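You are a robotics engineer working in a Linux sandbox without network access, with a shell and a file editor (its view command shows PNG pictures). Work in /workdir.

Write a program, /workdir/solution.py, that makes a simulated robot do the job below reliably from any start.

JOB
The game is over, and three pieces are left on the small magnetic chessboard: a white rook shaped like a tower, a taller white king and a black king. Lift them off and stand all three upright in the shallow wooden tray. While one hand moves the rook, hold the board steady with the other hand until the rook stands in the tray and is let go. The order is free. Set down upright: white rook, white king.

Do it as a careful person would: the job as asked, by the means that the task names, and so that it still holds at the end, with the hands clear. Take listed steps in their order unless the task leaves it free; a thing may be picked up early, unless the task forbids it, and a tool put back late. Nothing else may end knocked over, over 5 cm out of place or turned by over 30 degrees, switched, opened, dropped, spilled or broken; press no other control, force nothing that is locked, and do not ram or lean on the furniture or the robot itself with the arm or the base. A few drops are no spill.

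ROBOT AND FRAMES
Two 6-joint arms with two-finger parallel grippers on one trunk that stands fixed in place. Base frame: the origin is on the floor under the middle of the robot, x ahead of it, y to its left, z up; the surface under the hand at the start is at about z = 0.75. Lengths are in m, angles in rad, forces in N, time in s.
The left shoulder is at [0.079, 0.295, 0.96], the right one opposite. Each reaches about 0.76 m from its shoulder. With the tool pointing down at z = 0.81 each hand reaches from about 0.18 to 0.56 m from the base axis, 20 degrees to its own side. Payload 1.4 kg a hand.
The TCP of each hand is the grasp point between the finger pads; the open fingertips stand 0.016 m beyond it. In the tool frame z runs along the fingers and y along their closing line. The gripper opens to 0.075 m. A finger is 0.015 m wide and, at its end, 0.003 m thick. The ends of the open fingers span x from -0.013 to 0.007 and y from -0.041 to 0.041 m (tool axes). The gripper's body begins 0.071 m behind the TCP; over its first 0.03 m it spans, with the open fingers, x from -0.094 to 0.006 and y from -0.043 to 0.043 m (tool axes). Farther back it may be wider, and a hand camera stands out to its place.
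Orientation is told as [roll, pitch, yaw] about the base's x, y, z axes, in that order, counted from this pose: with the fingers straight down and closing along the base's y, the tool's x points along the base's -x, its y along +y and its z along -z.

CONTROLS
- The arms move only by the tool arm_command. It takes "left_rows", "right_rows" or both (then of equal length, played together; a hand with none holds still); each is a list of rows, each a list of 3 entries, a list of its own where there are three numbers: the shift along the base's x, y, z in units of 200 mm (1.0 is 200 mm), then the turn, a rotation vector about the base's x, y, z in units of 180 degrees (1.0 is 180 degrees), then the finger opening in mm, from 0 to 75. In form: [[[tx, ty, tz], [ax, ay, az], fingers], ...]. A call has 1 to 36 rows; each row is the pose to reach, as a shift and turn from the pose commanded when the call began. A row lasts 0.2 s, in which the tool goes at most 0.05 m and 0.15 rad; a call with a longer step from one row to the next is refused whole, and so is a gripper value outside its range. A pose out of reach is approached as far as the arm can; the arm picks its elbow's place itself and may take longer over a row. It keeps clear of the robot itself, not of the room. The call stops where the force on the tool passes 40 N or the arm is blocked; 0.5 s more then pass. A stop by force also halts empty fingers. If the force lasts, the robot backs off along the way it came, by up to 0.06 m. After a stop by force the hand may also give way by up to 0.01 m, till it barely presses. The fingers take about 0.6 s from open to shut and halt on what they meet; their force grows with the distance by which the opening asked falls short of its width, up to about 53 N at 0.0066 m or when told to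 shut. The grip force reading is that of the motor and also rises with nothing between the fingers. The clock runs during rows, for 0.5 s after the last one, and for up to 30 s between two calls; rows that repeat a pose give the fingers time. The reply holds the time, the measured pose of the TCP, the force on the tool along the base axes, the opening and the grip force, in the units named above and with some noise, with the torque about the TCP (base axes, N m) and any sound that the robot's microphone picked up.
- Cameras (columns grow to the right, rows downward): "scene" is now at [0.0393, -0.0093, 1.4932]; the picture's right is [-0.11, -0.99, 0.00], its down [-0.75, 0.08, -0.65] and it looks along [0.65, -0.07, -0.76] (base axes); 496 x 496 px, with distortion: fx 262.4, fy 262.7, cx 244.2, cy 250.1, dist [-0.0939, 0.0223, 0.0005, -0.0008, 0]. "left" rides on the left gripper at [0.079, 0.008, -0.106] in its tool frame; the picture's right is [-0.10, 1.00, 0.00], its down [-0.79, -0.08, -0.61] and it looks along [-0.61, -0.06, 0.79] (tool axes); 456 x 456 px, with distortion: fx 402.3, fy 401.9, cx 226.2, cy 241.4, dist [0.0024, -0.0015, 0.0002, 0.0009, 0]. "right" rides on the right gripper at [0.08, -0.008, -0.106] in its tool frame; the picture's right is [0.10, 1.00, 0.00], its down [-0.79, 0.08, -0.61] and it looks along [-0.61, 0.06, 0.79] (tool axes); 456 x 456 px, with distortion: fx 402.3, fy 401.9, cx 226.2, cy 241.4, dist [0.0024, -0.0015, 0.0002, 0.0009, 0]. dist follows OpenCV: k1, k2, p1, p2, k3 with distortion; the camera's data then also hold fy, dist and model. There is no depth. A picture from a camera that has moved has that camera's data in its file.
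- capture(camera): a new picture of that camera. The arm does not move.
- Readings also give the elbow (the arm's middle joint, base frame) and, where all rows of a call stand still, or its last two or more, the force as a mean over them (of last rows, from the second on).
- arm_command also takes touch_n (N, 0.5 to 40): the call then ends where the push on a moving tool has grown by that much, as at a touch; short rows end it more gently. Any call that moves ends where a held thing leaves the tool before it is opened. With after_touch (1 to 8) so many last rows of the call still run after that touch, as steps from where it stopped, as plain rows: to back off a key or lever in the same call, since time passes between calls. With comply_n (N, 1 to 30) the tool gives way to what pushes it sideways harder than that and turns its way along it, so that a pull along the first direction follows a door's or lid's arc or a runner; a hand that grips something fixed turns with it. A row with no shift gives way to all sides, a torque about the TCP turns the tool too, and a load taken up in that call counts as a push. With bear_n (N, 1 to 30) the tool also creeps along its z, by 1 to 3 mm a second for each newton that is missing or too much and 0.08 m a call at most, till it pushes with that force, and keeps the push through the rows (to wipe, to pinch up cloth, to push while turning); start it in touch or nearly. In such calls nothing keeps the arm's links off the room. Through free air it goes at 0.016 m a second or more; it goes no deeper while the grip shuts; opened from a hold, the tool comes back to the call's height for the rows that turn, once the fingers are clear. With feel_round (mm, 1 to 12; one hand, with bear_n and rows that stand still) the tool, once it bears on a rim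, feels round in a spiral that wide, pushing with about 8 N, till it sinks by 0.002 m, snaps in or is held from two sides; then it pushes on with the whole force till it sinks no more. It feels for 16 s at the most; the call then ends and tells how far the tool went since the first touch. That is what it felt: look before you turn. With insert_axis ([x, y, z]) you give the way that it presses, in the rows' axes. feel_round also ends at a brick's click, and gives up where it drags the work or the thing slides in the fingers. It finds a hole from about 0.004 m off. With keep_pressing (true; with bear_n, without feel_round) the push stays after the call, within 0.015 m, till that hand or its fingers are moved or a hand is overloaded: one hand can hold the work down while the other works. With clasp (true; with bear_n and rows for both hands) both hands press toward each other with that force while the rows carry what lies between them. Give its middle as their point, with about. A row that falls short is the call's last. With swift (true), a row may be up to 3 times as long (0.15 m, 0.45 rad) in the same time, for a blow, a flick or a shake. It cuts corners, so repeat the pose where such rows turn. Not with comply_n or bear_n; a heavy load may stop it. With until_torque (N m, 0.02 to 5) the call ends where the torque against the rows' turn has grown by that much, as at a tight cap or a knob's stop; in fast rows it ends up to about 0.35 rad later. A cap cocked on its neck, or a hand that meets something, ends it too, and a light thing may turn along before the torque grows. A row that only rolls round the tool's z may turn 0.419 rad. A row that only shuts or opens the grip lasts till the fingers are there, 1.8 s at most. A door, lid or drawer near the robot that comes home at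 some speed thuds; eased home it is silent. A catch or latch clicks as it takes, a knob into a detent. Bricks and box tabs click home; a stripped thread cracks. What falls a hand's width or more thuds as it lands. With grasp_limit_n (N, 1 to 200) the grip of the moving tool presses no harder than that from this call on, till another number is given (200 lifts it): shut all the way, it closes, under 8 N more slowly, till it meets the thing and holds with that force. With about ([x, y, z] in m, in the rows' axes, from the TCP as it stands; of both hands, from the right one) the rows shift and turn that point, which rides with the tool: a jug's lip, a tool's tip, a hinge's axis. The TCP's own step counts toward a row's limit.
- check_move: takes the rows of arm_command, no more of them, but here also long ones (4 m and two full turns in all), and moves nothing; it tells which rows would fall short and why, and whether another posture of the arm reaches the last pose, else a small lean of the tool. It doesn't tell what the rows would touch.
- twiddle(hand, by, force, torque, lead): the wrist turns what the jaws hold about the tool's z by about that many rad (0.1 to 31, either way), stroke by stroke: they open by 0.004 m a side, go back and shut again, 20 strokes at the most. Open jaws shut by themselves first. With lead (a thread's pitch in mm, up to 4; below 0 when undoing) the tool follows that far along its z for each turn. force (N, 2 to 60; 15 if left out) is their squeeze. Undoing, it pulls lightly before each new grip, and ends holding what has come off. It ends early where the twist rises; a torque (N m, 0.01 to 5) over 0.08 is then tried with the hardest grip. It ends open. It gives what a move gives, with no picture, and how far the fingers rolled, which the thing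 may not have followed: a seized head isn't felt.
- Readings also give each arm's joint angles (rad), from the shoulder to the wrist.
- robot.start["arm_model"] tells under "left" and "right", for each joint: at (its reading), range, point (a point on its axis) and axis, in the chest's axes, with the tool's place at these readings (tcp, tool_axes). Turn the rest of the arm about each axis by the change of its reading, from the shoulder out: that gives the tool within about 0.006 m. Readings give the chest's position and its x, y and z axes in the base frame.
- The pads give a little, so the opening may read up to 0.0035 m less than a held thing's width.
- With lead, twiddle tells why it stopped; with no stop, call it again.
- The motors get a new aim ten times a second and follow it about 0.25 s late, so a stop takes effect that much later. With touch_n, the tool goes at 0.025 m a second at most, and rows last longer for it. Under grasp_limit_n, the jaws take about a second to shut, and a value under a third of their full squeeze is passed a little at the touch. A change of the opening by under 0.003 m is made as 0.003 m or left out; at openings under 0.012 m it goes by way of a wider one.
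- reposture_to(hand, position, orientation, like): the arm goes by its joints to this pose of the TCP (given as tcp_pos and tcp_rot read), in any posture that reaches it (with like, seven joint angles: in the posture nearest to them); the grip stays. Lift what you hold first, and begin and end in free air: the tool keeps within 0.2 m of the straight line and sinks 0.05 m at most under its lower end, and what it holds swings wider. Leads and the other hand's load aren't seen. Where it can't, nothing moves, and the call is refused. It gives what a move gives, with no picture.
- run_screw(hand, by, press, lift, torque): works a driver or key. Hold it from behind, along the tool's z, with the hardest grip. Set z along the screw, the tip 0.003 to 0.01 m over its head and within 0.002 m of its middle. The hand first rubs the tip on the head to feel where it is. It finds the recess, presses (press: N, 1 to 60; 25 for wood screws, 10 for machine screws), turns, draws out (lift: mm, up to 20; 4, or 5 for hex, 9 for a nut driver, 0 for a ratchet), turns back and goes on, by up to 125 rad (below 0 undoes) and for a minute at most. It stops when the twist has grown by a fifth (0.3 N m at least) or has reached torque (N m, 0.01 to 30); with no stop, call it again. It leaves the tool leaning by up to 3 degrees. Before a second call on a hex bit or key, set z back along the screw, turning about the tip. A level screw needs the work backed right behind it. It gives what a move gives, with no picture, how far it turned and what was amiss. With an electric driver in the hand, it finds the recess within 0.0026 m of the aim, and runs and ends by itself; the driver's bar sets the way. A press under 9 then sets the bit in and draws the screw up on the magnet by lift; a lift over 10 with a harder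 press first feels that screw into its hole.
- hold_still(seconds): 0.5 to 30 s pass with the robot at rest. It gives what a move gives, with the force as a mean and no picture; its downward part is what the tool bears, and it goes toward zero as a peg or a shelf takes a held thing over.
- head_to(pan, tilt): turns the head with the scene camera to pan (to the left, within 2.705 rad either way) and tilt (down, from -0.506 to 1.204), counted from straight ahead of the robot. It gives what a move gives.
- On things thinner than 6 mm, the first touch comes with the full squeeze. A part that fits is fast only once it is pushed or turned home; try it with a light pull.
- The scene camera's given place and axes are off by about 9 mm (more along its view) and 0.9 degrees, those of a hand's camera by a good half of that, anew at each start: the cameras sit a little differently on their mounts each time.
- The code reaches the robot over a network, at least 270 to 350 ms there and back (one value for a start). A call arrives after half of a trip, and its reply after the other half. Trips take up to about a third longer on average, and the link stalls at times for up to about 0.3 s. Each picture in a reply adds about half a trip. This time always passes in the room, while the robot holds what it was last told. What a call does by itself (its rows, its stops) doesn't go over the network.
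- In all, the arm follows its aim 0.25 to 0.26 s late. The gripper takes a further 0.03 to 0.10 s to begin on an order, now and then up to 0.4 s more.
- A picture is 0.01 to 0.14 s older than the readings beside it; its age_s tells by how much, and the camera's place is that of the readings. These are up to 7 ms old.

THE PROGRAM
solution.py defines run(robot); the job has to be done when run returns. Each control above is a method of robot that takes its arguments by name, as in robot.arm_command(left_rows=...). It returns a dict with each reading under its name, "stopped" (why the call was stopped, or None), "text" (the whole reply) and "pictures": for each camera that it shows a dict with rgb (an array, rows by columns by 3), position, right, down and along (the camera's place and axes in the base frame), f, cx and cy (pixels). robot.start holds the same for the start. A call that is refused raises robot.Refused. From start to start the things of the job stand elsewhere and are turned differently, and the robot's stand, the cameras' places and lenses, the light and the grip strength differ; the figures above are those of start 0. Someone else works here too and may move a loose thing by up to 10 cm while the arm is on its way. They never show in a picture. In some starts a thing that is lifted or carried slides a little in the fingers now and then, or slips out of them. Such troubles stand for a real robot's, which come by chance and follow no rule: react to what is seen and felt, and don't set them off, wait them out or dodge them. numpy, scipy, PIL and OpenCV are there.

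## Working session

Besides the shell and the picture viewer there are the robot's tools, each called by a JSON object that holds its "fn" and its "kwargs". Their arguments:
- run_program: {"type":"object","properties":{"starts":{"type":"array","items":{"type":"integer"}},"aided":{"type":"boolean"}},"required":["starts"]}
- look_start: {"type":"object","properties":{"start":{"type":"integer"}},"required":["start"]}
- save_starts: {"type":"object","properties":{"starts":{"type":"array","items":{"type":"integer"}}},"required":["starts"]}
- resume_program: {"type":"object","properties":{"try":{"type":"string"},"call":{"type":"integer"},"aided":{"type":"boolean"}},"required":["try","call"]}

Start 0 reads:
time_s: 0.0
left_tcp_pos: [0.3697, 0.2042, 0.9408]
left_tcp_rot: [0.002, 0.0, -0.002]
left_contact_force: [-0.2, 0.1, 0.2]
left_moment: [-0.05, -0.01, 0.01]
left_opening: 0.0751
left_finger_force: 0.1
left_joint angles: [0.265, 0.372, 0.0, 1.538, 1.234, 1.573, 0.265]
left_elbow: [0.1721, 0.27, 1.2062]
right_tcp_pos: [0.3156, -0.1077, 0.9668]
right_tcp_rot: [0.012, -0.005, 0.002]
right_contact_force: [0.3, -0.5, 0.5]
right_moment: [-0.02, -0.02, 0.01]
right_opening: 0.0751
right_finger_force: 0.1
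right_joint angles: [0.567, 0.312, 0.0, 1.513, 1.304, 1.562, 0.565]
right_elbow: [0.145, -0.2461, 1.2109]
chest position: [-0.0, 0.0003, 0.96]
chest axes: [[1.0, -0.0002, 0.0], [0.0002, 1.0, 0.0], [0.0, 0.0, 1.0]]
head pan, tilt: [-0.108, 0.862]
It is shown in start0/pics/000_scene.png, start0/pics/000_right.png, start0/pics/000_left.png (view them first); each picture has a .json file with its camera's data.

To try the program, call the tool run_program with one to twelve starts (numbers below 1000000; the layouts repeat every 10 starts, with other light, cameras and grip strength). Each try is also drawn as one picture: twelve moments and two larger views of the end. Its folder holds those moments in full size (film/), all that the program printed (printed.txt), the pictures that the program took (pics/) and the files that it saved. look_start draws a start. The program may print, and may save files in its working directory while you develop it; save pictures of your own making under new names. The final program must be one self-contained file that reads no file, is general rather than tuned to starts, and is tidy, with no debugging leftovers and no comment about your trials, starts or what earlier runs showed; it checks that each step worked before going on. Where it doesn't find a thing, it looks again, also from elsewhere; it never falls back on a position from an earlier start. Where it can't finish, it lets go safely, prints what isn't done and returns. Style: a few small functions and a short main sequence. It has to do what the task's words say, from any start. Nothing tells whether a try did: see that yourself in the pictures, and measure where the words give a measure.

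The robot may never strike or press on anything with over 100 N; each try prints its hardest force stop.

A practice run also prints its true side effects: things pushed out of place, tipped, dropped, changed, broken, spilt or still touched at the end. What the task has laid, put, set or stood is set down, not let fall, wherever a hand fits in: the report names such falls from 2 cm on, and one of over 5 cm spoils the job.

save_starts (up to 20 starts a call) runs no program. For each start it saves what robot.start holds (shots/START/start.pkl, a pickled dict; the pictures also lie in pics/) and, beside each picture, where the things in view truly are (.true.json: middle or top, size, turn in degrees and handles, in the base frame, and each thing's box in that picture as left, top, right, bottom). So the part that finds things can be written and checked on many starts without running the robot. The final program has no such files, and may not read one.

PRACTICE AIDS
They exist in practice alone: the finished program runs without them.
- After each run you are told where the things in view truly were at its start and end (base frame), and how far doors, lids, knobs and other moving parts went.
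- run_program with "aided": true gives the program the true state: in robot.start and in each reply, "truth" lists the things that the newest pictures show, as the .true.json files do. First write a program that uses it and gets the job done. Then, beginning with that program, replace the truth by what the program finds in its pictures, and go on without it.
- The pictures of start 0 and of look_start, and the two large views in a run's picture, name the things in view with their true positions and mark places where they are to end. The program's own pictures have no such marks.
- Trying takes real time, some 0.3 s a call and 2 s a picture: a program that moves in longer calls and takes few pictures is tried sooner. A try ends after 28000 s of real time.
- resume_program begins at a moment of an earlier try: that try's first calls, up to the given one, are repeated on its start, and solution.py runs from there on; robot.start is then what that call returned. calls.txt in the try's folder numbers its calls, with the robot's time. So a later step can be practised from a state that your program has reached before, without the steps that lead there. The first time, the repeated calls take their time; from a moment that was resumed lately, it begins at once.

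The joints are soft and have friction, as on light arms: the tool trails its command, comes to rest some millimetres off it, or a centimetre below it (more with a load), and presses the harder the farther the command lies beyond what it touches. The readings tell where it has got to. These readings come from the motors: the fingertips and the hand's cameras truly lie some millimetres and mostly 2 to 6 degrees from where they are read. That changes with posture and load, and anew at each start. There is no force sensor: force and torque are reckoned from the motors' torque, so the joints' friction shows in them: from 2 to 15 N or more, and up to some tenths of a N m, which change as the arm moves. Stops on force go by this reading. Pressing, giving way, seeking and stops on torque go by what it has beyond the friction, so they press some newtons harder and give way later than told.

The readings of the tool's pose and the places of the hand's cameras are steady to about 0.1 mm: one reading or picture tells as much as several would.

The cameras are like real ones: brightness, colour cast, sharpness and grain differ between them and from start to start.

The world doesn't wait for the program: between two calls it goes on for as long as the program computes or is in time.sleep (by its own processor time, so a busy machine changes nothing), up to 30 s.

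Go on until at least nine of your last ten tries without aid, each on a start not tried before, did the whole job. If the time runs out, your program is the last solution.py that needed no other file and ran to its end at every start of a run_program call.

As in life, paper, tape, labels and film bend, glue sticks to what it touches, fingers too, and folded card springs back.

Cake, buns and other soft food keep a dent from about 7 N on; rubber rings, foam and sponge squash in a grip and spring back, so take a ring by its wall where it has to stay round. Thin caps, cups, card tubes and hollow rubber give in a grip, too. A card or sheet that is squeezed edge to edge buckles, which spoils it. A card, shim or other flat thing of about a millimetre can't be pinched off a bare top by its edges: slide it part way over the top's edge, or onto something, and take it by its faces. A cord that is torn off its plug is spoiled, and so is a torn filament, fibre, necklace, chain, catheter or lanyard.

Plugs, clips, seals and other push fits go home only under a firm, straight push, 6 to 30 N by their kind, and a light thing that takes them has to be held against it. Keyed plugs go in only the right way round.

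```bash
cd /workdir; ls -laR . | head -50; cat start0/pics/*.json; nproc; python3 -c "import cv2, numpy, scipy; print(cv2.__version__, numpy.__version__, scipy.__version__)"; pip list 2>/dev/null
```

```text
.:
total 16
drwxr-xr-x  4 agent agent 4096 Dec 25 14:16 .
drwxr-xr-x 22 root  root  4096 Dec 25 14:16 ..
drwxr-xr-x  2 agent agent 4096 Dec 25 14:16 pics
drwxr-xr-x  3 agent agent 4096 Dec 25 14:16 start0

./pics:
total 8
drwxr-xr-x 2 agent agent 4096 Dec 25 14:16 .
drwxr-xr-x 4 agent agent 4096 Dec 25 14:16 ..

./start0:
total 12
drwxr-xr-x 3 agent agent 4096 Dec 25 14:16 .
drwxr-xr-x 4 agent agent 4096 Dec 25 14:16 ..
drwxr-xr-x 2 agent agent 4096 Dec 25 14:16 pics

./start0/pics:
total 912
drwxr-xr-x 2 agent agent   4096 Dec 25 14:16 .
drwxr-xr-x 3 agent agent   4096 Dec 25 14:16 ..
-rw-r--r-- 1 agent agent    276 Jan  1  1970 000_left.json
-rw-r--r-- 1 agent agent 255332 Jan  1  1970 000_left.png
-rw-r--r-- 1 agent agent    276 Jan  1  1970 000_right.json
-rw-r--r-- 1 agent agent 277205 Jan  1  1970 000_right.png
-rw-r--r-- 1 agent agent    278 Jan  1  1970 000_scene.json
-rw-r--r-- 1 agent agent 376607 Jan  1  1970 000_scene.png
{"position": [0.2898, 0.2117, 1.0472], "right": [0.0968, 0.9953, 0.0021], "down": [0.7885, -0.078, 0.6101], "along": [0.6074, -0.0574, -0.7923], "f": 402.3, "cx": 226.2, "cy": 241.4, "fy": 401.9, "dist": [0.0024, -0.0015, 0.0002, 0.0009, 0], "model": "radial", "age_s": 0.101}{"position": [0.2349, -0.1173, 1.0722], "right": [-0.1013, 0.9948, 0.0119], "down": [0.7841, 0.0724, 0.6164], "along": [0.6123, 0.0718, -0.7873], "f": 402.3, "cx": 226.2, "cy": 241.4, "fy": 401.9, "dist": [0.0024, -0.0015, 0.0002, 0.0009, 0], "model": "radial", "age_s": 0.08}{"position": [0.0393, -0.0093, 1.4932], "right": [-0.1081, -0.9941, 0.0], "down": [-0.7548,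 0.0821, -0.6509], "along": [0.647, -0.0704, -0.7592], "f": 262.4, "cx": 244.2, "cy": 250.1, "fy": 262.7, "dist": [-0.0939, 0.0223, 0.0005, -0.0008, 0], "model": "radial", "age_s": 0.102}2
4.12.0 2.3.5 1.16.1
```

View /workdir/start0/pics/000_scene.png

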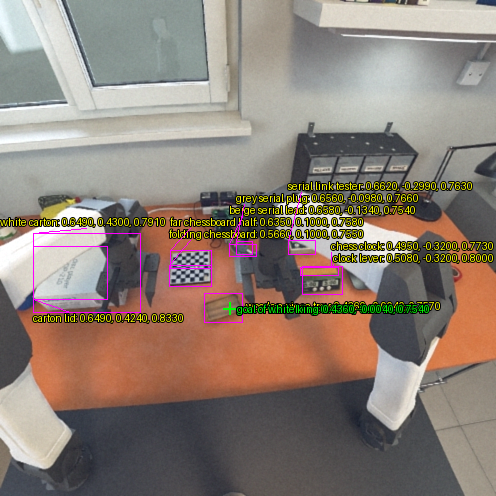

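View /workdir/start0/pics/000_right.png

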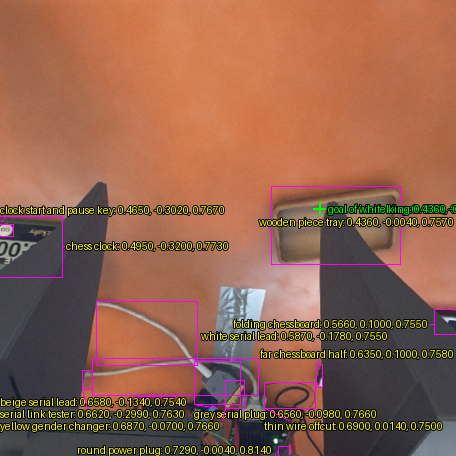

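View /workdir/start0/pics/000_left.png

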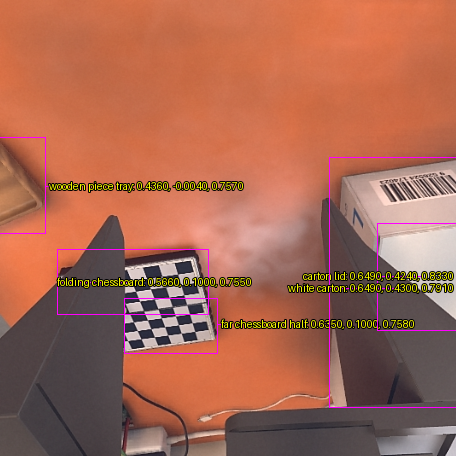

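{"fn": "save_starts", "kwargs": {"starts": [0,1,2,3,4,5,6,7,8,9,10,11,12,13,14,15,16,17,18,19]}}

```text
shots/0: start.pkl, pics/000_scene.true.json, pics/000_right.true.json, pics/000_left.true.json
shots/1: start.pkl, pics/000_scene.true.json, pics/000_right.true.json, pics/000_left.true.json
shots/2: start.pkl, pics/000_scene.true.json, pics/000_right.true.json, pics/000_left.true.json
shots/3: start.pkl, pics/000_scene.true.json, pics/000_right.true.json, pics/000_left.true.json
shots/4: start.pkl, pics/000_scene.true.json, pics/000_right.true.json, pics/000_left.true.json
shots/5: start.pkl, pics/000_scene.true.json, pics/000_right.true.json, pics/000_left.true.json
shots/6: start.pkl, pics/000_scene.true.json, pics/000_right.true.json, pics/000_left.true.json
shots/7: start.pkl, pics/000_scene.true.json, pics/000_right.true.json, pics/000_left.true.json
shots/8: start.pkl, pics/000_scene.true.json, pics/000_right.true.json, pics/000_left.true.json
shots/9: start.pkl, pics/000_scene.true.json, pics/000_right.true.json, pics/000_left.true.json
shots/10: start.pkl, pics/000_scene.true.json, pics/000_right.true.json, pics/000_left.true.json
shots/11: start.pkl, pics/000_scene.true.json, pics/000_right.true.json, pics/000_left.true.json
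shots/12: start.pkl, pics/000_scene.true.json, pics/000_right.true.json, pics/000_left.true.json
shots/13: start.pkl, pics/000_scene.true.json, pics/000_right.true.json, pics/000_left.true.json
shots/14: start.pkl, pics/000_scene.true.json, pics/000_right.true.json, pics/000_left.true.json
shots/15: start.pkl, pics/000_scene.true.json, pics/000_right.true.json, pics/000_left.true.json
shots/16: start.pkl, pics/000_scene.true.json, pics/000_right.true.json, pics/000_left.true.json
shots/17: start.pkl, pics/000_scene.true.json, pics/000_right.true.json, pics/000_left.true.json
shots/18: start.pkl, pics/000_scene.true.json, pics/000_right.true.json, pics/000_left.true.json
shots/19: start.pkl, pics/000_scene.true.json, pics/000_right.true.json, pics/000_left.true.json
```

```bash
cd /workdir; ls shots/0 shots/0/pics; cat shots/0/pics/000_scene.true.json; echo; python3 -c "
import pickle
s=pickle.load(open('shots/0/start.pkl','rb'))
for k,v in s.items():
    if k!='pictures': print(k,':',v)
    else:
        for c,p in v.items(): print(c,{a:(b if a!='rgb' else b.shape) for a,b in p.items()})
"
```

```text
shots/0:
pics
start.pkl

shots/0/pics:
000_left.json
000_left.png
000_left.true.json
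000_right.json
000_right.png
000_right.true.json
000_scene.json
000_scene.png
000_scene.true.json
{"time_s": 0.0, "things": [{"name": "folding chessboard", "centre": [0.566, 0.1, 0.755], "size": [0.139, 0.067, 0.011], "yaw": -90.0, "tilt": 0, "foot_top_z": [0.75, 0.761], "box": [169, 265, 211, 286]}, {"name": "piece tray", "top": [0.436, -0.004, 0.754], "size": [0.102, 0.057], "yaw": 105.0}, {"name": "wooden piece tray", "centre": [0.436, -0.004, 0.757], "size": [0.11, 0.065, 0.014], "yaw": 105.0, "tilt": 0, "foot_top_z": [0.75, 0.764], "box": [204, 293, 242, 322]}, {"name": "clock start and pause key", "centre": [0.465, -0.302, 0.767], "handles": [[0.463, -0.302, 0.767]], "moves": "slides", "axis": [0.87, 0.0, -0.5], "now": -0.0, "shut_open": [0.0, 0.002]}, {"name": "clock lever", "centre": [0.508, -0.32, 0.8], "handles": [[0.508, -0.273, 0.807], [0.508, -0.368, 0.801]], "moves": "turns", "axis": [1.0, 0.0, 0.0], "pivot": [0.508, -0.32, 0.797], "now": 3.5, "shut_open": [-4.0, 4.0], "box": [300, 267, 338, 275]}, {"name": "chess clock", "centre": [0.495, -0.32, 0.773], "size": [0.144, 0.07, 0.046], "yaw": -90.0, "tilt": 0, "foot_top_z": [0.75, 0.796], "box": [302, 266, 342, 294]}, {"name": "far chessboard half", "centre": [0.635, 0.1, 0.758], "moves": "turns", "axis": [0.0, 1.0, 0.0], "pivot": [0.6, 0.1, 0.75], "now": -0.0, "shut_open": [180.0, 0.0], "box": [170, 250, 211, 268]}, {"name": "white serial lead", "centre": [0.587, -0.178, 0.755], "corners": [[0.632, -0.121, 0.766], [0.632, -0.121, 0.766], [0.562, -0.245, 0.755], [0.562, -0.245, 0.755]], "top_z": 0.766}, {"name": "carton lid", "centre": [0.649, 0.424, 0.833], "handles": [[0.53, 0.31, 0.834]], "moves": "turns", "axis": [-1.0, 0.0, 0.0], "pivot": [0.6, 0.554, 0.833], "now": -0.0, "shut_open": [0.0, 150.0], "box":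 [33, 246, 107, 299]}, {"name": "white carton", "centre": [0.649, 0.43, 0.791], "size": [0.249, 0.347, 0.083], "yaw": -90.0, "tilt": 0, "foot_top_z": [0.75, 0.833], "box": [33, 233, 140, 312]}, {"name": "beige serial lead", "centre": [0.658, -0.134, 0.754], "corners": [[0.688, -0.042, 0.761], [0.653, -0.057, 0.755], [0.672, -0.245, 0.76], [0.672, -0.245, 0.76]], "top_z": 0.761, "box": [229, 244, 256, 256]}, {"name": "grey serial plug", "centre": [0.656, -0.098, 0.766], "size": [0.032, 0.015, 0.066], "yaw": -47.0, "tilt": 90, "foot_top_z": [0.75, 0.781], "box": [236, 241, 252, 254]}, {"name": "thin wire offcut", "centre": [0.69, 0.014, 0.75], "corners": [[0.726, 0.037, 0.75], [0.702, 0.039, 0.75], [0.679, -0.015, 0.75], [0.686, -0.032, 0.75]], "top_z": 0.75}, {"name": "yellow gender changer", "centre": [0.687, -0.07, 0.766], "size": [0.032, 0.013, 0.012], "yaw": -47.0, "tilt": 90, "foot_top_z": [0.751, 0.781]}, {"name": "round power plug", "centre": [0.729, -0.004, 0.814], "size": [0.009, 0.009, 0.033], "yaw": -90.0, "tilt": 90, "foot_top_z": [0.809, 0.819]}, {"name": "serial link tester", "centre": [0.662, -0.299, 0.763], "size": [0.108, 0.072, 0.027], "yaw": -90.0, "tilt": 0, "foot_top_z": [0.75, 0.777], "box": [288, 240, 315, 254]}]}
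stopped : None
text : time_s: 0.0
left_tcp_pos: [0.3697, 0.2042, 0.9408]
left_tcp_rot: [0.002, 0.0, -0.002]
left_contact_force: [-0.2, 0.1, 0.2]
left_moment: [-0.05, -0.01, 0.01]
left_opening: 0.0751
left_finger_force: 0.1
left_joint angles: [0.265, 0.372, 0.0, 1.538, 1.234, 1.573, 0.265]
left_elbow: [0.1721, 0.27, 1.2062]
right_tcp_pos: [0.3156, -0.1077, 0.9668]
right_tcp_rot: [0.012, -0.005, 0.002]
right_contact_force: [0.3, -0.5, 0.5]
right_moment: [-0.02, -0.02, 0.01]
right_opening: 0.0751
right_finger_force: 0.1
right_joint angles: [0.567, 0.312, 0.0, 1.513, 1.304, 1.562, 0.565]
right_elbow: [0.145, -0.2461, 1.2109]
chest position: [-0.0, 0.0003, 0.96]
chest axes: [[1.0, -0.0002, 0.0], [0.0002, 1.0, 0.0], [0.0, 0.0, 1.0]]
head pan, tilt: [-0.108, 0.862]
time_s : 0.0
left_tcp_pos : [0.3697, 0.2042, 0.9408]
left_tcp_rot : [0.002, 0.0, -0.002]
left_contact_force : [-0.2, 0.1, 0.2]
left_moment : [-0.05, -0.01, 0.01]
left_opening : 0.0751
left_finger_force : 0.1
left_joint angles : [0.265, 0.372, 0.0, 1.538, 1.234, 1.573, 0.265]
left_elbow : [0.1721, 0.27, 1.2062]
right_tcp_pos : [0.3156, -0.1077, 0.9668]
right_tcp_rot : [0.012, -0.005, 0.002]
right_contact_force : [0.3, -0.5, 0.5]
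right_moment : [-0.02, -0.02, 0.01]
right_opening : 0.0751
right_finger_force : 0.1
right_joint angles : [0.567, 0.312, 0.0, 1.513, 1.304, 1.562, 0.565]
right_elbow : [0.145, -0.2461, 1.2109]
chest position : [-0.0, 0.0003, 0.96]
chest axes : [[1.0, -0.0002, 0.0], [0.0002, 1.0, 0.0], [0.0, 0.0, 1.0]]
head pan, tilt : [-0.108, 0.862]
scene {'position': array([ 0.0393, -0.0093,  1.4932]), 'right': array([-0.1081, -0.9941,  0.    ]), 'down': array([-0.7548,  0.0821, -0.6509]), 'along': array([ 0.647 , -0.0704, -0.7592]), 'f': 262.4, 'cx': 244.2, 'cy': 250.1, 'fy': 262.7, 'dist': array([-0.0939,  0.0223,  0.0005, -0.0008,  0.    ]), 'model': 'radial', 'age_s': 0.102, 'rgb': (496, 496, 3)}
right {'position': array([ 0.2349, -0.1173,  1.0722]), 'right': array([-0.1013,  0.9948,  0.0119]), 'down': array([0.7841, 0.0724, 0.6164]), 'along': array([ 0.6123,  0.0718, -0.7873]), 'f': 402.3, 'cx': 226.2, 'cy': 241.4, 'fy': 401.9, 'dist': array([ 0.0024, -0.0015,  0.0002,  0.0009,  0.    ]), 'model': 'radial', 'age_s': 0.08, 'rgb': (456, 456, 3)}
left {'position': array([0.2898, 0.2117, 1.0472]), 'right': array([0.0968, 0.9953, 0.0021]), 'down': array([ 0.7885, -0.078 ,  0.6101]), 'along': array([ 0.6074, -0.0574, -0.7923]), 'f': 402.3, 'cx': 226.2, 'cy': 241.4, 'fy': 401.9, 'dist': array([ 0.0024, -0.0015,  0.0002,  0.0009,  0.    ]), 'model': 'radial', 'age_s': 0.101, 'rgb': (456, 456, 3)}
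arm_model : {'left': {'at': [0.26546, 0.37123, 0.0, 1.53851, 1.23342, 1.57307, 0.26459], 'range': [[-2.58309, 3.01942], [-1.53589, 2.05949], [0.0, 0.0], [0.03491, 3.05433], [-1.53589, 1.53589], [0.03491, 3.10669], [-2.05949, 2.05949]], 'point': [[0.06, 0.3, -0.0409], [0.0793, 0.2947, 0.0], [0.0793, 0.2947, 0.0], [0.1717, 0.2696, 0.246], [0.4139, 0.2037, 0.2212], [0.4519, 0.1934, 0.1471], [0.4138, 0.2039, 0.1119]], 'axis': [[0.0, 0.0, -1.0], [0.2624, 0.965, 0.0], [0.0, 0.0, 0.0], [0.2624, 0.965, 0.0], [0.2624, 0.965, 0.0], [0.965, -0.2624, -0.0014], [0.0008, -0.0026, 1.0]], 'slides': [False, False, False, False, False, False, False], 'tcp': [0.3697, 0.2043, -0.0191], 'tool_axes': [[-1.0, 0.0008, 0.0008], [0.0008, 1.0, 0.0026], [-0.0008, 0.0026, -1.0]]}, 'right': {'at': [0.56706, 0.31206, 0.0, 1.51407, 1.30394, 1.56294, 0.56496], 'range': [[-2.58309, 3.01942], [-1.53589, 2.05949], [0.0, 0.0], [0.03491, 3.05433], [-1.53589, 1.53589], [0.03491, 3.10669], [-2.05949, 2.05949]], 'point': [[0.06, -0.3, -0.0409], [0.0769, -0.2892, 0.0], [0.0769, -0.2892, 0.0], [0.1452, -0.2457, 0.2512], [0.358, -0.1102, 0.2474], [0.392, -0.0886, 0.1739], [0.3589, -0.1094, 0.1381]], 'axis': [[0.0, 0.0, 1.0], [-0.5371, 0.8435, 0.0], [0.0, 0.0, 0.0], [-0.5371, 0.8435, 0.0], [-0.5371, 0.8435, 0.0], [-0.8435, -0.537, -0.0114], [0.0054, 0.0128, -0.9999]], 'slides': [False, False, False, False, False, False, False], 'tcp': [0.3156, -0.1078, 0.0069], 'tool_axes': [[-1.0, -0.0021, -0.0054], [-0.0022, 0.9999, 0.0128], [0.0054, 0.0128, -0.9999]]}}
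```

{"fn": "look_start", "kwargs": {"start": 1}}

```text
time_s: 0.0
left_tcp_pos: [0.2762, 0.1872, 1.0171]
left_tcp_rot: [-0.007, 0.0, 0.0]
left_contact_force: [-0.4, 0.5, 0.1]
left_moment: [0.03, 0.0, 0.01]
left_opening: 0.0752
left_finger_force: 0.1
left_joint angles: [0.405, 0.049, 0.0, 1.628, 1.461, 1.564, 0.405]
left_elbow: [0.0899, 0.287, 1.2241]
right_tcp_pos: [0.3124, -0.1139, 0.9413]
right_tcp_rot: [0.007, 0.0, 0.004]
right_contact_force: [0.2, -0.4, -0.3]
right_moment: [0.02, -0.01, -0.04]
right_opening: 0.0752
right_finger_force: 0.1
right_joint angles: [0.559, 0.304, 0.0, 1.628, 1.206, 1.566, 0.553]
right_elbow: [0.144, -0.248, 1.2118]
chest position: [-0.0001, 0.0, 0.9599]
chest axes: [[1.0, -0.0002, 0.0], [0.0002, 1.0, 0.0], [0.0, 0.0, 1.0]]
head pan, tilt: [-0.11, 0.866]
pictures: runs/002_start1/pics/000_scene.png, runs/002_start1/pics/000_right.png, runs/002_start1/pics/000_left.png
```

```bash
cd /workdir; python3 -c "
import pickle, numpy as np, cv2, json
ims=[]
for i in range(10):
    s=pickle.load(open(f'shots/{i}/start.pkl','rb'))
    im=s['pictures']['scene']['rgb']
    ims.append(cv2.resize(im[180:400,100:400],None,fx=2,fy=2,interpolation=cv2.INTER_CUBIC))
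ims+= [np.zeros_like(ims[0])]*2
g=np.vstack([np.hstack(ims[i*3:i*3+3]) for i in range(4)])
cv2.imwrite('pics/grid0.png',g[...,::-1])
for i in range(20):
    s=pickle.load(open(f'shots/{i}/start.pkl','rb'))
    names={}
    for c in ['scene','left','right']:
        for t in json.load(open(f'shots/{i}/pics/000_{c}.true.json'))['things']:
            names[t['name']]=t
    print(i, s['left_tcp_pos'], s['right_tcp_pos'], s['head pan, tilt'], s['pictures']['scene']['position'], s['chest position'])
    for n,t in names.items():
        if any(k in n for k in ['chess','tray','king','rook']): print('    ',n,t.get('centre',t.get('top')),t.get('size'),t.get('yaw'))
    print('    ',[n for n in names])
"
```

```text
0 [0.3697, 0.2042, 0.9408] [0.3156, -0.1077, 0.9668] [-0.108, 0.862] [ 0.0393 -0.0093  1.4932] [-0.0, 0.0003, 0.96]
     folding chessboard [0.566, 0.1, 0.755] [0.139, 0.067, 0.011] -90.0
     piece tray [0.436, -0.004, 0.754] [0.102, 0.057] 105.0
     wooden piece tray [0.436, -0.004, 0.757] [0.11, 0.065, 0.014] 105.0
     chess clock [0.495, -0.32, 0.773] [0.144, 0.07, 0.046] -90.0
     far chessboard half [0.635, 0.1, 0.758] None None
     ['folding chessboard', 'piece tray', 'wooden piece tray', 'clock start and pause key', 'clock lever', 'chess clock', 'far chessboard half', 'white serial lead', 'carton lid', 'white carton', 'beige serial lead', 'grey serial plug', 'thin wire offcut', 'yellow gender changer', 'round power plug', 'serial link tester']
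1 [0.2762, 0.1872, 1.0171] [0.3124, -0.1139, 0.9413] [-0.11, 0.866] [ 0.0391 -0.0094  1.4929] [-0.0001, 0.0, 0.9599]
     white rook [0.646, 0.096, 0.77] [0.012, 0.012, 0.018] -98.0
     folding chessboard [0.666, 0.15, 0.755] [0.139, 0.067, 0.011] -90.0
     piece tray [0.478, -0.063, 0.754] [0.102, 0.057] -158.0
     black king [0.692, 0.096, 0.773] [0.012, 0.012, 0.024] -90.0
     white king [0.692, 0.127, 0.773] [0.012, 0.012, 0.024] -90.0
     wooden piece tray [0.478, -0.063, 0.757] [0.11, 0.065, 0.014] -158.0
     chess clock [0.595, -0.27, 0.773] [0.144, 0.07, 0.046] -90.0
     ['white rook', 'folding chessboard', 'piece tray', 'black king', 'white king', 'wooden piece tray', 'clock lever', 'chess clock', 'white jack plug', 'white serial lead']
2 [0.3427, 0.1992, 0.9413] [0.3529, -0.1694, 0.9413] [0.024, 1.127] [0.0206 0.0017 1.4729] [0.0001, -0.0002, 0.9601]
     folding chessboard [0.616, 0.05, 0.755] [0.139, 0.067, 0.011] -90.0
     piece tray [0.49, 0.021, 0.754] [0.102, 0.057] -36.0
     wooden piece tray [0.49, 0.021, 0.757] [0.11, 0.065, 0.014] -36.0
     chess clock [0.545, -0.37, 0.773] [0.144, 0.07, 0.046] -90.0
     far chessboard half [0.685, 0.05, 0.758] None None
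     ['folding chessboard', 'piece tray', 'wooden piece tray', 'clock start and pause key', 'clock lever', 'chess clock', 'white serial lead', 'beige serial lead', 'grey serial plug', 'carton lid', 'far chessboard half', 'yellow gender changer', 'white carton', 'serial link tester', 'thin wire offcut']
3 [0.3599, 0.1648, 0.9414] [0.3085, -0.1288, 1.006] [0.175, 1.025] [0.0277 0.013  1.4802] [0.0, -0.0, 0.9601]
     white rook [0.646, -0.004, 0.77] [0.012, 0.012, 0.018] -98.0
     folding chessboard [0.666, 0.05, 0.755] [0.139, 0.067, 0.011] -90.0
     piece tray [0.513, 0.01, 0.754] [0.102, 0.057] -131.0
     black king [0.692, -0.004, 0.773] [0.012, 0.012, 0.024] -90.0
     white king [0.692, 0.027, 0.773] [0.012, 0.012, 0.024] -90.0
     wooden piece tray [0.513, 0.01, 0.757] [0.11, 0.065, 0.014] -131.0
     far chessboard half [0.735, 0.05, 0.758] None None
     chess clock [0.595, -0.37, 0.773] [0.144, 0.07, 0.046] -90.0
     ['white rook', 'folding chessboard', 'piece tray', 'black king', 'white king', 'wooden piece tray', 'clock start and pause key', 'clock plus one minute key', 'far chessboard half', 'clock lever', 'chess clock']
4 [0.2542, 0.0965, 1.0012] [0.285, -0.1734, 1.008] [-0.435, 0.962] [ 0.0259 -0.0333  1.4849] [0.0001, 0.0001, 0.96]
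     white rook [0.496, -0.004, 0.77] [0.012, 0.012, 0.018] -98.0
     folding chessboard [0.516, 0.05, 0.755] [0.139, 0.067, 0.011] -90.0
     piece tray [0.423, -0.241, 0.754] [0.102, 0.057] -13.0
     black king [0.542, -0.004, 0.773] [0.012, 0.012, 0.024] -90.0
     white king [0.542, 0.027, 0.773] [0.012, 0.012, 0.024] -90.0
     wooden piece tray [0.423, -0.241, 0.757] [0.11, 0.065, 0.014] -13.0
     chess clock [0.445, -0.37, 0.773] [0.144, 0.07, 0.046] -90.0
     far chessboard half [0.585, 0.05, 0.758] None None
     ['white rook', 'folding chessboard', 'piece tray', 'black king', 'white king', 'wooden piece tray', 'clock start and pause key', 'clock lever', 'clock plus one minute key', 'chess clock', 'clock reset key', 'white serial lead', 'grey serial plug', 'beige serial lead', 'far chessboard half', 'yellow gender changer']
5 [0.3195, 0.0936, 0.9701] [0.3052, -0.1358, 1.0171] [-0.408, 0.86] [ 0.0329 -0.0342  1.4934] [-0.0, 0.0001, 0.9599]
     white rook [0.496, -0.004, 0.77] [0.012, 0.012, 0.018] -98.0
     folding chessboard [0.516, 0.05, 0.755] [0.139, 0.067, 0.011] -90.0
     piece tray [0.337, -0.188, 0.754] [0.102, 0.057] -70.0
     black king [0.542, -0.004, 0.773] [0.012, 0.012, 0.024] -90.0
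     white king [0.542, 0.027, 0.773] [0.012, 0.012, 0.024] -90.0
     wooden piece tray [0.337, -0.188, 0.757] [0.11, 0.065, 0.014] -70.0
     far chessboard half [0.585, 0.05, 0.758] None None
     chess clock [0.445, -0.37, 0.773] [0.144, 0.07, 0.046] -90.0
     ['white rook', 'folding chessboard', 'piece tray', 'black king', 'white king', 'wooden piece tray', 'far chessboard half', 'clock start and pause key', 'clock lever', 'white serial lead', 'clock plus one minute key', 'chess clock', 'white jack plug', 'grey serial plug', 'beige serial lead', 'thin wire offcut']
6 [0.357, 0.1685, 0.9415] [0.264, -0.0729, 0.9874] [-0.014, 0.908] [ 3.7000e-02 -1.2000e-03  1.4894e+00] [-0.0001, -0.0, 0.9601]
     white rook [0.546, 0.046, 0.77] [0.012, 0.012, 0.018] -98.0
     folding chessboard [0.566, 0.1, 0.755] [0.139, 0.067, 0.011] -90.0
     piece tray [0.349, -0.046, 0.754] [0.102, 0.057] -162.0
     black king [0.592, 0.046, 0.773] [0.012, 0.012, 0.024] -90.0
     white king [0.592, 0.077, 0.773] [0.012, 0.012, 0.024] -90.0
     wooden piece tray [0.349, -0.046, 0.757] [0.11, 0.065, 0.014] -162.0
     far chessboard half [0.635, 0.1, 0.758] None None
     chess clock [0.495, -0.32, 0.773] [0.144, 0.07, 0.046] -90.0
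     ['white rook', 'folding chessboard', 'piece tray', 'black king', 'white king', 'wooden piece tray', 'far chessboard half', 'clock start and pause key', 'clock lever', 'chess clock', 'carton lid', 'white serial lead', 'thin wire offcut', 'white carton', 'round power plug', 'grey serial plug']
7 [0.3128, 0.2411, 1.0079] [0.2702, -0.0436, 0.941] [-0.159, 1.004] [ 0.0293 -0.0121  1.4818] [-0.0001, -0.0, 0.96]
     white rook [0.496, 0.096, 0.77] [0.012, 0.012, 0.018] -98.0
     folding chessboard [0.516, 0.15, 0.755] [0.139, 0.067, 0.011] -90.0
     piece tray [0.326, -0.02, 0.754] [0.102, 0.057] -95.0
     black king [0.542, 0.096, 0.773] [0.012, 0.012, 0.024] -90.0
     white king [0.542, 0.127, 0.773] [0.012, 0.012, 0.024] -90.0
     wooden piece tray [0.326, -0.02, 0.757] [0.11, 0.065, 0.014] -95.0
     chess clock [0.445, -0.27, 0.773] [0.144, 0.07, 0.046] -90.0
     far chessboard half [0.585, 0.15, 0.758] None None
     ['white rook', 'folding chessboard', 'piece tray', 'black king', 'white king', 'wooden piece tray', 'clock lever', 'chess clock', 'white serial lead', 'far chessboard half', 'grey serial plug', 'beige serial lead', 'yellow gender changer', 'carton lid', 'thin wire offcut', 'beige serial plug']
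8 [0.299, 0.148, 0.97] [0.3207, -0.091, 0.9423] [0.047, 1.201] [0.0145 0.0028 1.4683] [0.0, -0.0004, 0.9599]
     white rook [0.496, 0.046, 0.77] [0.012, 0.012, 0.018] -98.0
     folding chessboard [0.516, 0.1, 0.755] [0.139, 0.067, 0.011] -90.0
     piece tray [0.343, -0.052, 0.754] [0.102, 0.057] -71.0
     black king [0.542, 0.046, 0.773] [0.012, 0.012, 0.024] -90.0
     white king [0.542, 0.077, 0.773] [0.012, 0.012, 0.024] -90.0
     wooden piece tray [0.343, -0.052, 0.757] [0.11, 0.065, 0.014] -71.0
     chess clock [0.445, -0.32, 0.773] [0.144, 0.07, 0.046] -90.0
     far chessboard half [0.585, 0.1, 0.758] None None
     ['white rook', 'folding chessboard', 'piece tray', 'black king', 'white king', 'wooden piece tray', 'white serial lead', 'clock lever', 'chess clock', 'grey serial plug', 'beige serial lead', 'far chessboard half', 'yellow gender changer', 'thin wire offcut', 'round power plug', 'beige serial plug']
9 [0.3045, 0.134, 1.0124] [0.312, -0.1131, 0.9724] [0.34, 0.881] [0.0338 0.0283 1.4916] [0.0001, 0.0, 0.9599]
     white rook [0.596, -0.004, 0.77] [0.012, 0.012, 0.018] -98.0
     folding chessboard [0.616, 0.05, 0.755] [0.139, 0.067, 0.011] -90.0
     piece tray [0.442, -0.038, 0.754] [0.102, 0.057] 128.0
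     black king [0.642, -0.004, 0.773] [0.012, 0.012, 0.024] -90.0
     white king [0.642, 0.027, 0.773] [0.012, 0.012, 0.024] -90.0
     wooden piece tray [0.442, -0.038, 0.757] [0.11, 0.065, 0.014] 128.0
     chess clock [0.545, -0.37, 0.773] [0.144, 0.07, 0.046] -90.0
     ['white rook', 'folding chessboard', 'piece tray', 'black king', 'white king', 'wooden piece tray', 'clock lever', 'chess clock', 'white serial lead']
10 [0.3644, 0.1491, 0.9411] [0.3255, -0.0722, 0.9418] [0.124, 0.871] [0.0387 0.0106 1.4926] [-0.0, -0.0, 0.9601]
     white rook [0.546, 0.046, 0.77] [0.012, 0.012, 0.018] -98.0
     folding chessboard [0.566, 0.1, 0.755] [0.139, 0.067, 0.011] -90.0
     piece tray [0.436, -0.004, 0.754] [0.102, 0.057] 105.0
     black king [0.592, 0.046, 0.773] [0.012, 0.012, 0.024] -90.0
     white king [0.592, 0.077, 0.773] [0.012, 0.012, 0.024] -90.0
     wooden piece tray [0.436, -0.004, 0.757] [0.11, 0.065, 0.014] 105.0
     far chessboard half [0.635, 0.1, 0.758] None None
     chess clock [0.495, -0.32, 0.773] [0.144, 0.07, 0.046] -90.0
     ['white rook', 'folding chessboard', 'piece tray', 'black king', 'white king', 'wooden piece tray', 'clock lever', 'far chessboard half', 'white serial lead', 'chess clock', 'grey serial plug', 'beige serial lead', 'yellow gender changer', 'thin wire offcut', 'carton lid', 'round power plug']
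11 [0.3608, 0.1621, 0.9414] [0.3237, -0.0821, 0.9411] [-0.099, 0.853] [ 0.04   -0.0085  1.494 ] [-0.0001, 0.0001, 0.9601]
     white rook [0.646, 0.096, 0.77] [0.012, 0.012, 0.018] -98.0
     folding chessboard [0.666, 0.15, 0.755] [0.139, 0.067, 0.011] -90.0
     piece tray [0.478, -0.063, 0.754] [0.102, 0.057] -158.0
     black king [0.692, 0.096, 0.773] [0.012, 0.012, 0.024] -90.0
     white king [0.692, 0.127, 0.773] [0.012, 0.012, 0.024] -90.0
     wooden piece tray [0.478, -0.063, 0.757] [0.11, 0.065, 0.014] -158.0
     chess clock [0.595, -0.27, 0.773] [0.144, 0.07, 0.046] -90.0
     far chessboard half [0.735, 0.15, 0.758] None None
     ['white rook', 'folding chessboard', 'piece tray', 'black king', 'white king', 'wooden piece tray', 'clock reset key', 'chess clock', 'white jack plug', 'white serial lead', 'far chessboard half']
12 [0.3071, 0.1306, 1.0096] [0.3134, -0.1051, 0.9412] [0.14, 0.88] [0.0379 0.0118 1.4917] [0.0001, 0.0001, 0.9599]
     white rook [0.596, -0.004, 0.77] [0.012, 0.012, 0.018] -98.0
     folding chessboard [0.616, 0.05, 0.755] [0.139, 0.067, 0.011] -90.0
     piece tray [0.49, 0.021, 0.754] [0.102, 0.057] -36.0
     black king [0.642, -0.004, 0.773] [0.012, 0.012, 0.024] -90.0
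     white king [0.642, 0.027, 0.773] [0.012, 0.012, 0.024] -90.0
     wooden piece tray [0.49, 0.021, 0.757] [0.11, 0.065, 0.014] -36.0
     chess clock [0.545, -0.37, 0.773] [0.144, 0.07, 0.046] -90.0
     far chessboard half [0.685, 0.05, 0.758] None None
     ['white rook', 'folding chessboard', 'piece tray', 'black king', 'white king', 'wooden piece tray', 'white serial lead', 'chess clock', 'far chessboard half', 'grey serial plug', 'beige serial lead']
13 [0.2572, 0.0893, 1.0117] [0.3063, -0.1315, 0.9693] [0.232, 1.011] [0.0278 0.0175 1.4812] [0.0001, -0.0, 0.96]
     white rook [0.646, -0.004, 0.77] [0.012, 0.012, 0.018] -98.0
     folding chessboard [0.666, 0.05, 0.755] [0.139, 0.067, 0.011] -90.0
     piece tray [0.513, 0.01, 0.754] [0.102, 0.057] -131.0
     black king [0.692, -0.004, 0.773] [0.012, 0.012, 0.024] -90.0
     white king [0.692, 0.027, 0.773] [0.012, 0.012, 0.024] -90.0
     wooden piece tray [0.513, 0.01, 0.757] [0.11, 0.065, 0.014] -131.0
     chess clock [0.595, -0.37, 0.773] [0.144, 0.07, 0.046] -90.0
     ['white rook', 'folding chessboard', 'piece tray', 'black king', 'white king', 'wooden piece tray', 'clock lever', 'chess clock', 'white serial lead']
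14 [0.317, 0.096, 0.9412] [0.3656, -0.1477, 0.9413] [-0.024, 0.874] [ 0.0391 -0.0022  1.4922] [0.0, 0.0002, 0.96]
     white rook [0.496, -0.004, 0.77] [0.012, 0.012, 0.018] -98.0
     folding chessboard [0.516, 0.05, 0.755] [0.139, 0.067, 0.011] -90.0
     piece tray [0.423, -0.241, 0.754] [0.102, 0.057] -13.0
     black king [0.542, -0.004, 0.773] [0.012, 0.012, 0.024] -90.0
     white king [0.542, 0.027, 0.773] [0.012, 0.012, 0.024] -90.0
     wooden piece tray [0.423, -0.241, 0.757] [0.11, 0.065, 0.014] -13.0
     chess clock [0.445, -0.37, 0.773] [0.144, 0.07, 0.046] -90.0
     far chessboard half [0.585, 0.05, 0.758] None None
     ['white rook', 'folding chessboard', 'piece tray', 'black king', 'white king', 'wooden piece tray', 'white serial lead', 'clock lever', 'white jack plug', 'chess clock', 'grey serial plug', 'beige serial lead', 'yellow gender changer', 'far chessboard half', 'thin wire offcut', 'round power plug']
15 [0.3239, 0.0776, 0.9422] [0.2884, -0.166, 1.0072] [-0.325, 1.005] [ 0.0263 -0.0243  1.4817] [-0.0002, -0.0002, 0.96]
     white rook [0.496, -0.004, 0.77] [0.012, 0.012, 0.018] -98.0
     folding chessboard [0.516, 0.05, 0.755] [0.139, 0.067, 0.011] -90.0
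     piece tray [0.337, -0.188, 0.754] [0.102, 0.057] -70.0
     black king [0.542, -0.004, 0.773] [0.012, 0.012, 0.024] -90.0
     white king [0.542, 0.027, 0.773] [0.012, 0.012, 0.024] -90.0
     wooden piece tray [0.337, -0.188, 0.757] [0.11, 0.065, 0.014] -70.0
     far chessboard half [0.585, 0.05, 0.758] None None
     chess clock [0.445, -0.37, 0.773] [0.144, 0.07, 0.046] -90.0
     ['white rook', 'folding chessboard', 'piece tray', 'black king', 'white king', 'wooden piece tray', 'far chessboard half', 'clock start and pause key', 'clock lever', 'clock plus one minute key', 'chess clock', 'clock reset key', 'white serial lead', 'thin wire offcut', 'round power plug', 'grey serial plug']
16 [0.2956, 0.1561, 0.9834] [0.3679, -0.143, 0.9414] [0.286, 0.976] [0.0292 0.0221 1.4839] [0.0, -0.0001, 0.9601]
     white rook [0.546, 0.046, 0.77] [0.012, 0.012, 0.018] -98.0
     folding chessboard [0.566, 0.1, 0.755] [0.139, 0.067, 0.011] -90.0
     piece tray [0.349, -0.046, 0.754] [0.102, 0.057] -162.0
     black king [0.592, 0.046, 0.773] [0.012, 0.012, 0.024] -90.0
     white king [0.592, 0.077, 0.773] [0.012, 0.012, 0.024] -90.0
     wooden piece tray [0.349, -0.046, 0.757] [0.11, 0.065, 0.014] -162.0
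     chess clock [0.495, -0.32, 0.773] [0.144, 0.07, 0.046] -90.0
     far chessboard half [0.635, 0.1, 0.758] None None
     ['white rook', 'folding chessboard', 'piece tray', 'black king', 'white king', 'wooden piece tray', 'clock start and pause key', 'clock lever', 'chess clock', 'white serial lead', 'beige serial lead', 'grey serial plug', 'yellow gender changer', 'serial link tester', 'relay board', 'far chessboard half']
17 [0.3368, 0.2063, 0.9407] [0.3258, -0.0757, 0.9414] [0.019, 1.201] [1.4600e-02 1.2000e-03 1.4683e+00] [0.0, 0.0001, 0.96]
     white rook [0.496, 0.096, 0.77] [0.012, 0.012, 0.018] -98.0
     folding chessboard [0.516, 0.15, 0.755] [0.139, 0.067, 0.011] -90.0
     piece tray [0.326, -0.02, 0.754] [0.102, 0.057] -95.0
     black king [0.542, 0.096, 0.773] [0.012, 0.012, 0.024] -90.0
     white king [0.542, 0.127, 0.773] [0.012, 0.012, 0.024] -90.0
     wooden piece tray [0.326, -0.02, 0.757] [0.11, 0.065, 0.014] -95.0
     chess clock [0.445, -0.27, 0.773] [0.144, 0.07, 0.046] -90.0
     far chessboard half [0.585, 0.15, 0.758] None None
     ['white rook', 'folding chessboard', 'piece tray', 'black king', 'white king', 'wooden piece tray', 'clock start and pause key', 'clock lever', 'white serial lead', 'chess clock', 'far chessboard half', 'beige serial lead', 'grey serial plug', 'yellow gender changer', 'serial link tester', 'thin wire offcut']
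18 [0.3446, 0.1939, 0.9414] [0.2635, -0.0685, 1.0113] [0.382, 1.052] [0.0215 0.0271 1.4781] [-0.0001, 0.0001, 0.96]
     white rook [0.496, 0.046, 0.77] [0.012, 0.012, 0.018] -98.0
     folding chessboard [0.516, 0.1, 0.755] [0.139, 0.067, 0.011] -90.0
     piece tray [0.343, -0.052, 0.754] [0.102, 0.057] -71.0
     black king [0.542, 0.046, 0.773] [0.012, 0.012, 0.024] -90.0
     wooden piece tray [0.343, -0.052, 0.757] [0.11, 0.065, 0.014] -71.0
     far chessboard half [0.585, 0.1, 0.758] None None
     chess clock [0.445, -0.32, 0.773] [0.144, 0.07, 0.046] -90.0
     ['white rook', 'folding chessboard', 'piece tray', 'black king', 'wooden piece tray', 'far chessboard half', 'carton lid', 'clock start and pause key', 'clock lever', 'white carton', 'white serial lead', 'chess clock', 'thin wire offcut', 'round power plug', 'grey serial plug', 'beige serial lead']
19 [0.3555, 0.1715, 0.9415] [0.2902, -0.1623, 1.0033] [-0.272, 0.909] [ 0.0339 -0.0223  1.4892] [-0.0001, 0.0, 0.9599]
     white rook [0.596, -0.004, 0.77] [0.012, 0.012, 0.018] -98.0
     folding chessboard [0.616, 0.05, 0.755] [0.139, 0.067, 0.011] -90.0
     piece tray [0.442, -0.038, 0.754] [0.102, 0.057] 128.0
     black king [0.642, -0.004, 0.773] [0.012, 0.012, 0.024] -90.0
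     white king [0.642, 0.027, 0.773] [0.012, 0.012, 0.024] -90.0
     wooden piece tray [0.442, -0.038, 0.757] [0.11, 0.065, 0.014] 128.0
     far chessboard half [0.685, 0.05, 0.758] None None
     chess clock [0.545, -0.37, 0.773] [0.144, 0.07, 0.046] -90.0
     ['white rook', 'folding chessboard', 'piece tray', 'black king', 'white king', 'wooden piece tray', 'clock start and pause key', 'clock plus one minute key', 'far chessboard half', 'clock lever', 'chess clock', 'carton lid', 'white serial lead', 'white carton']
```

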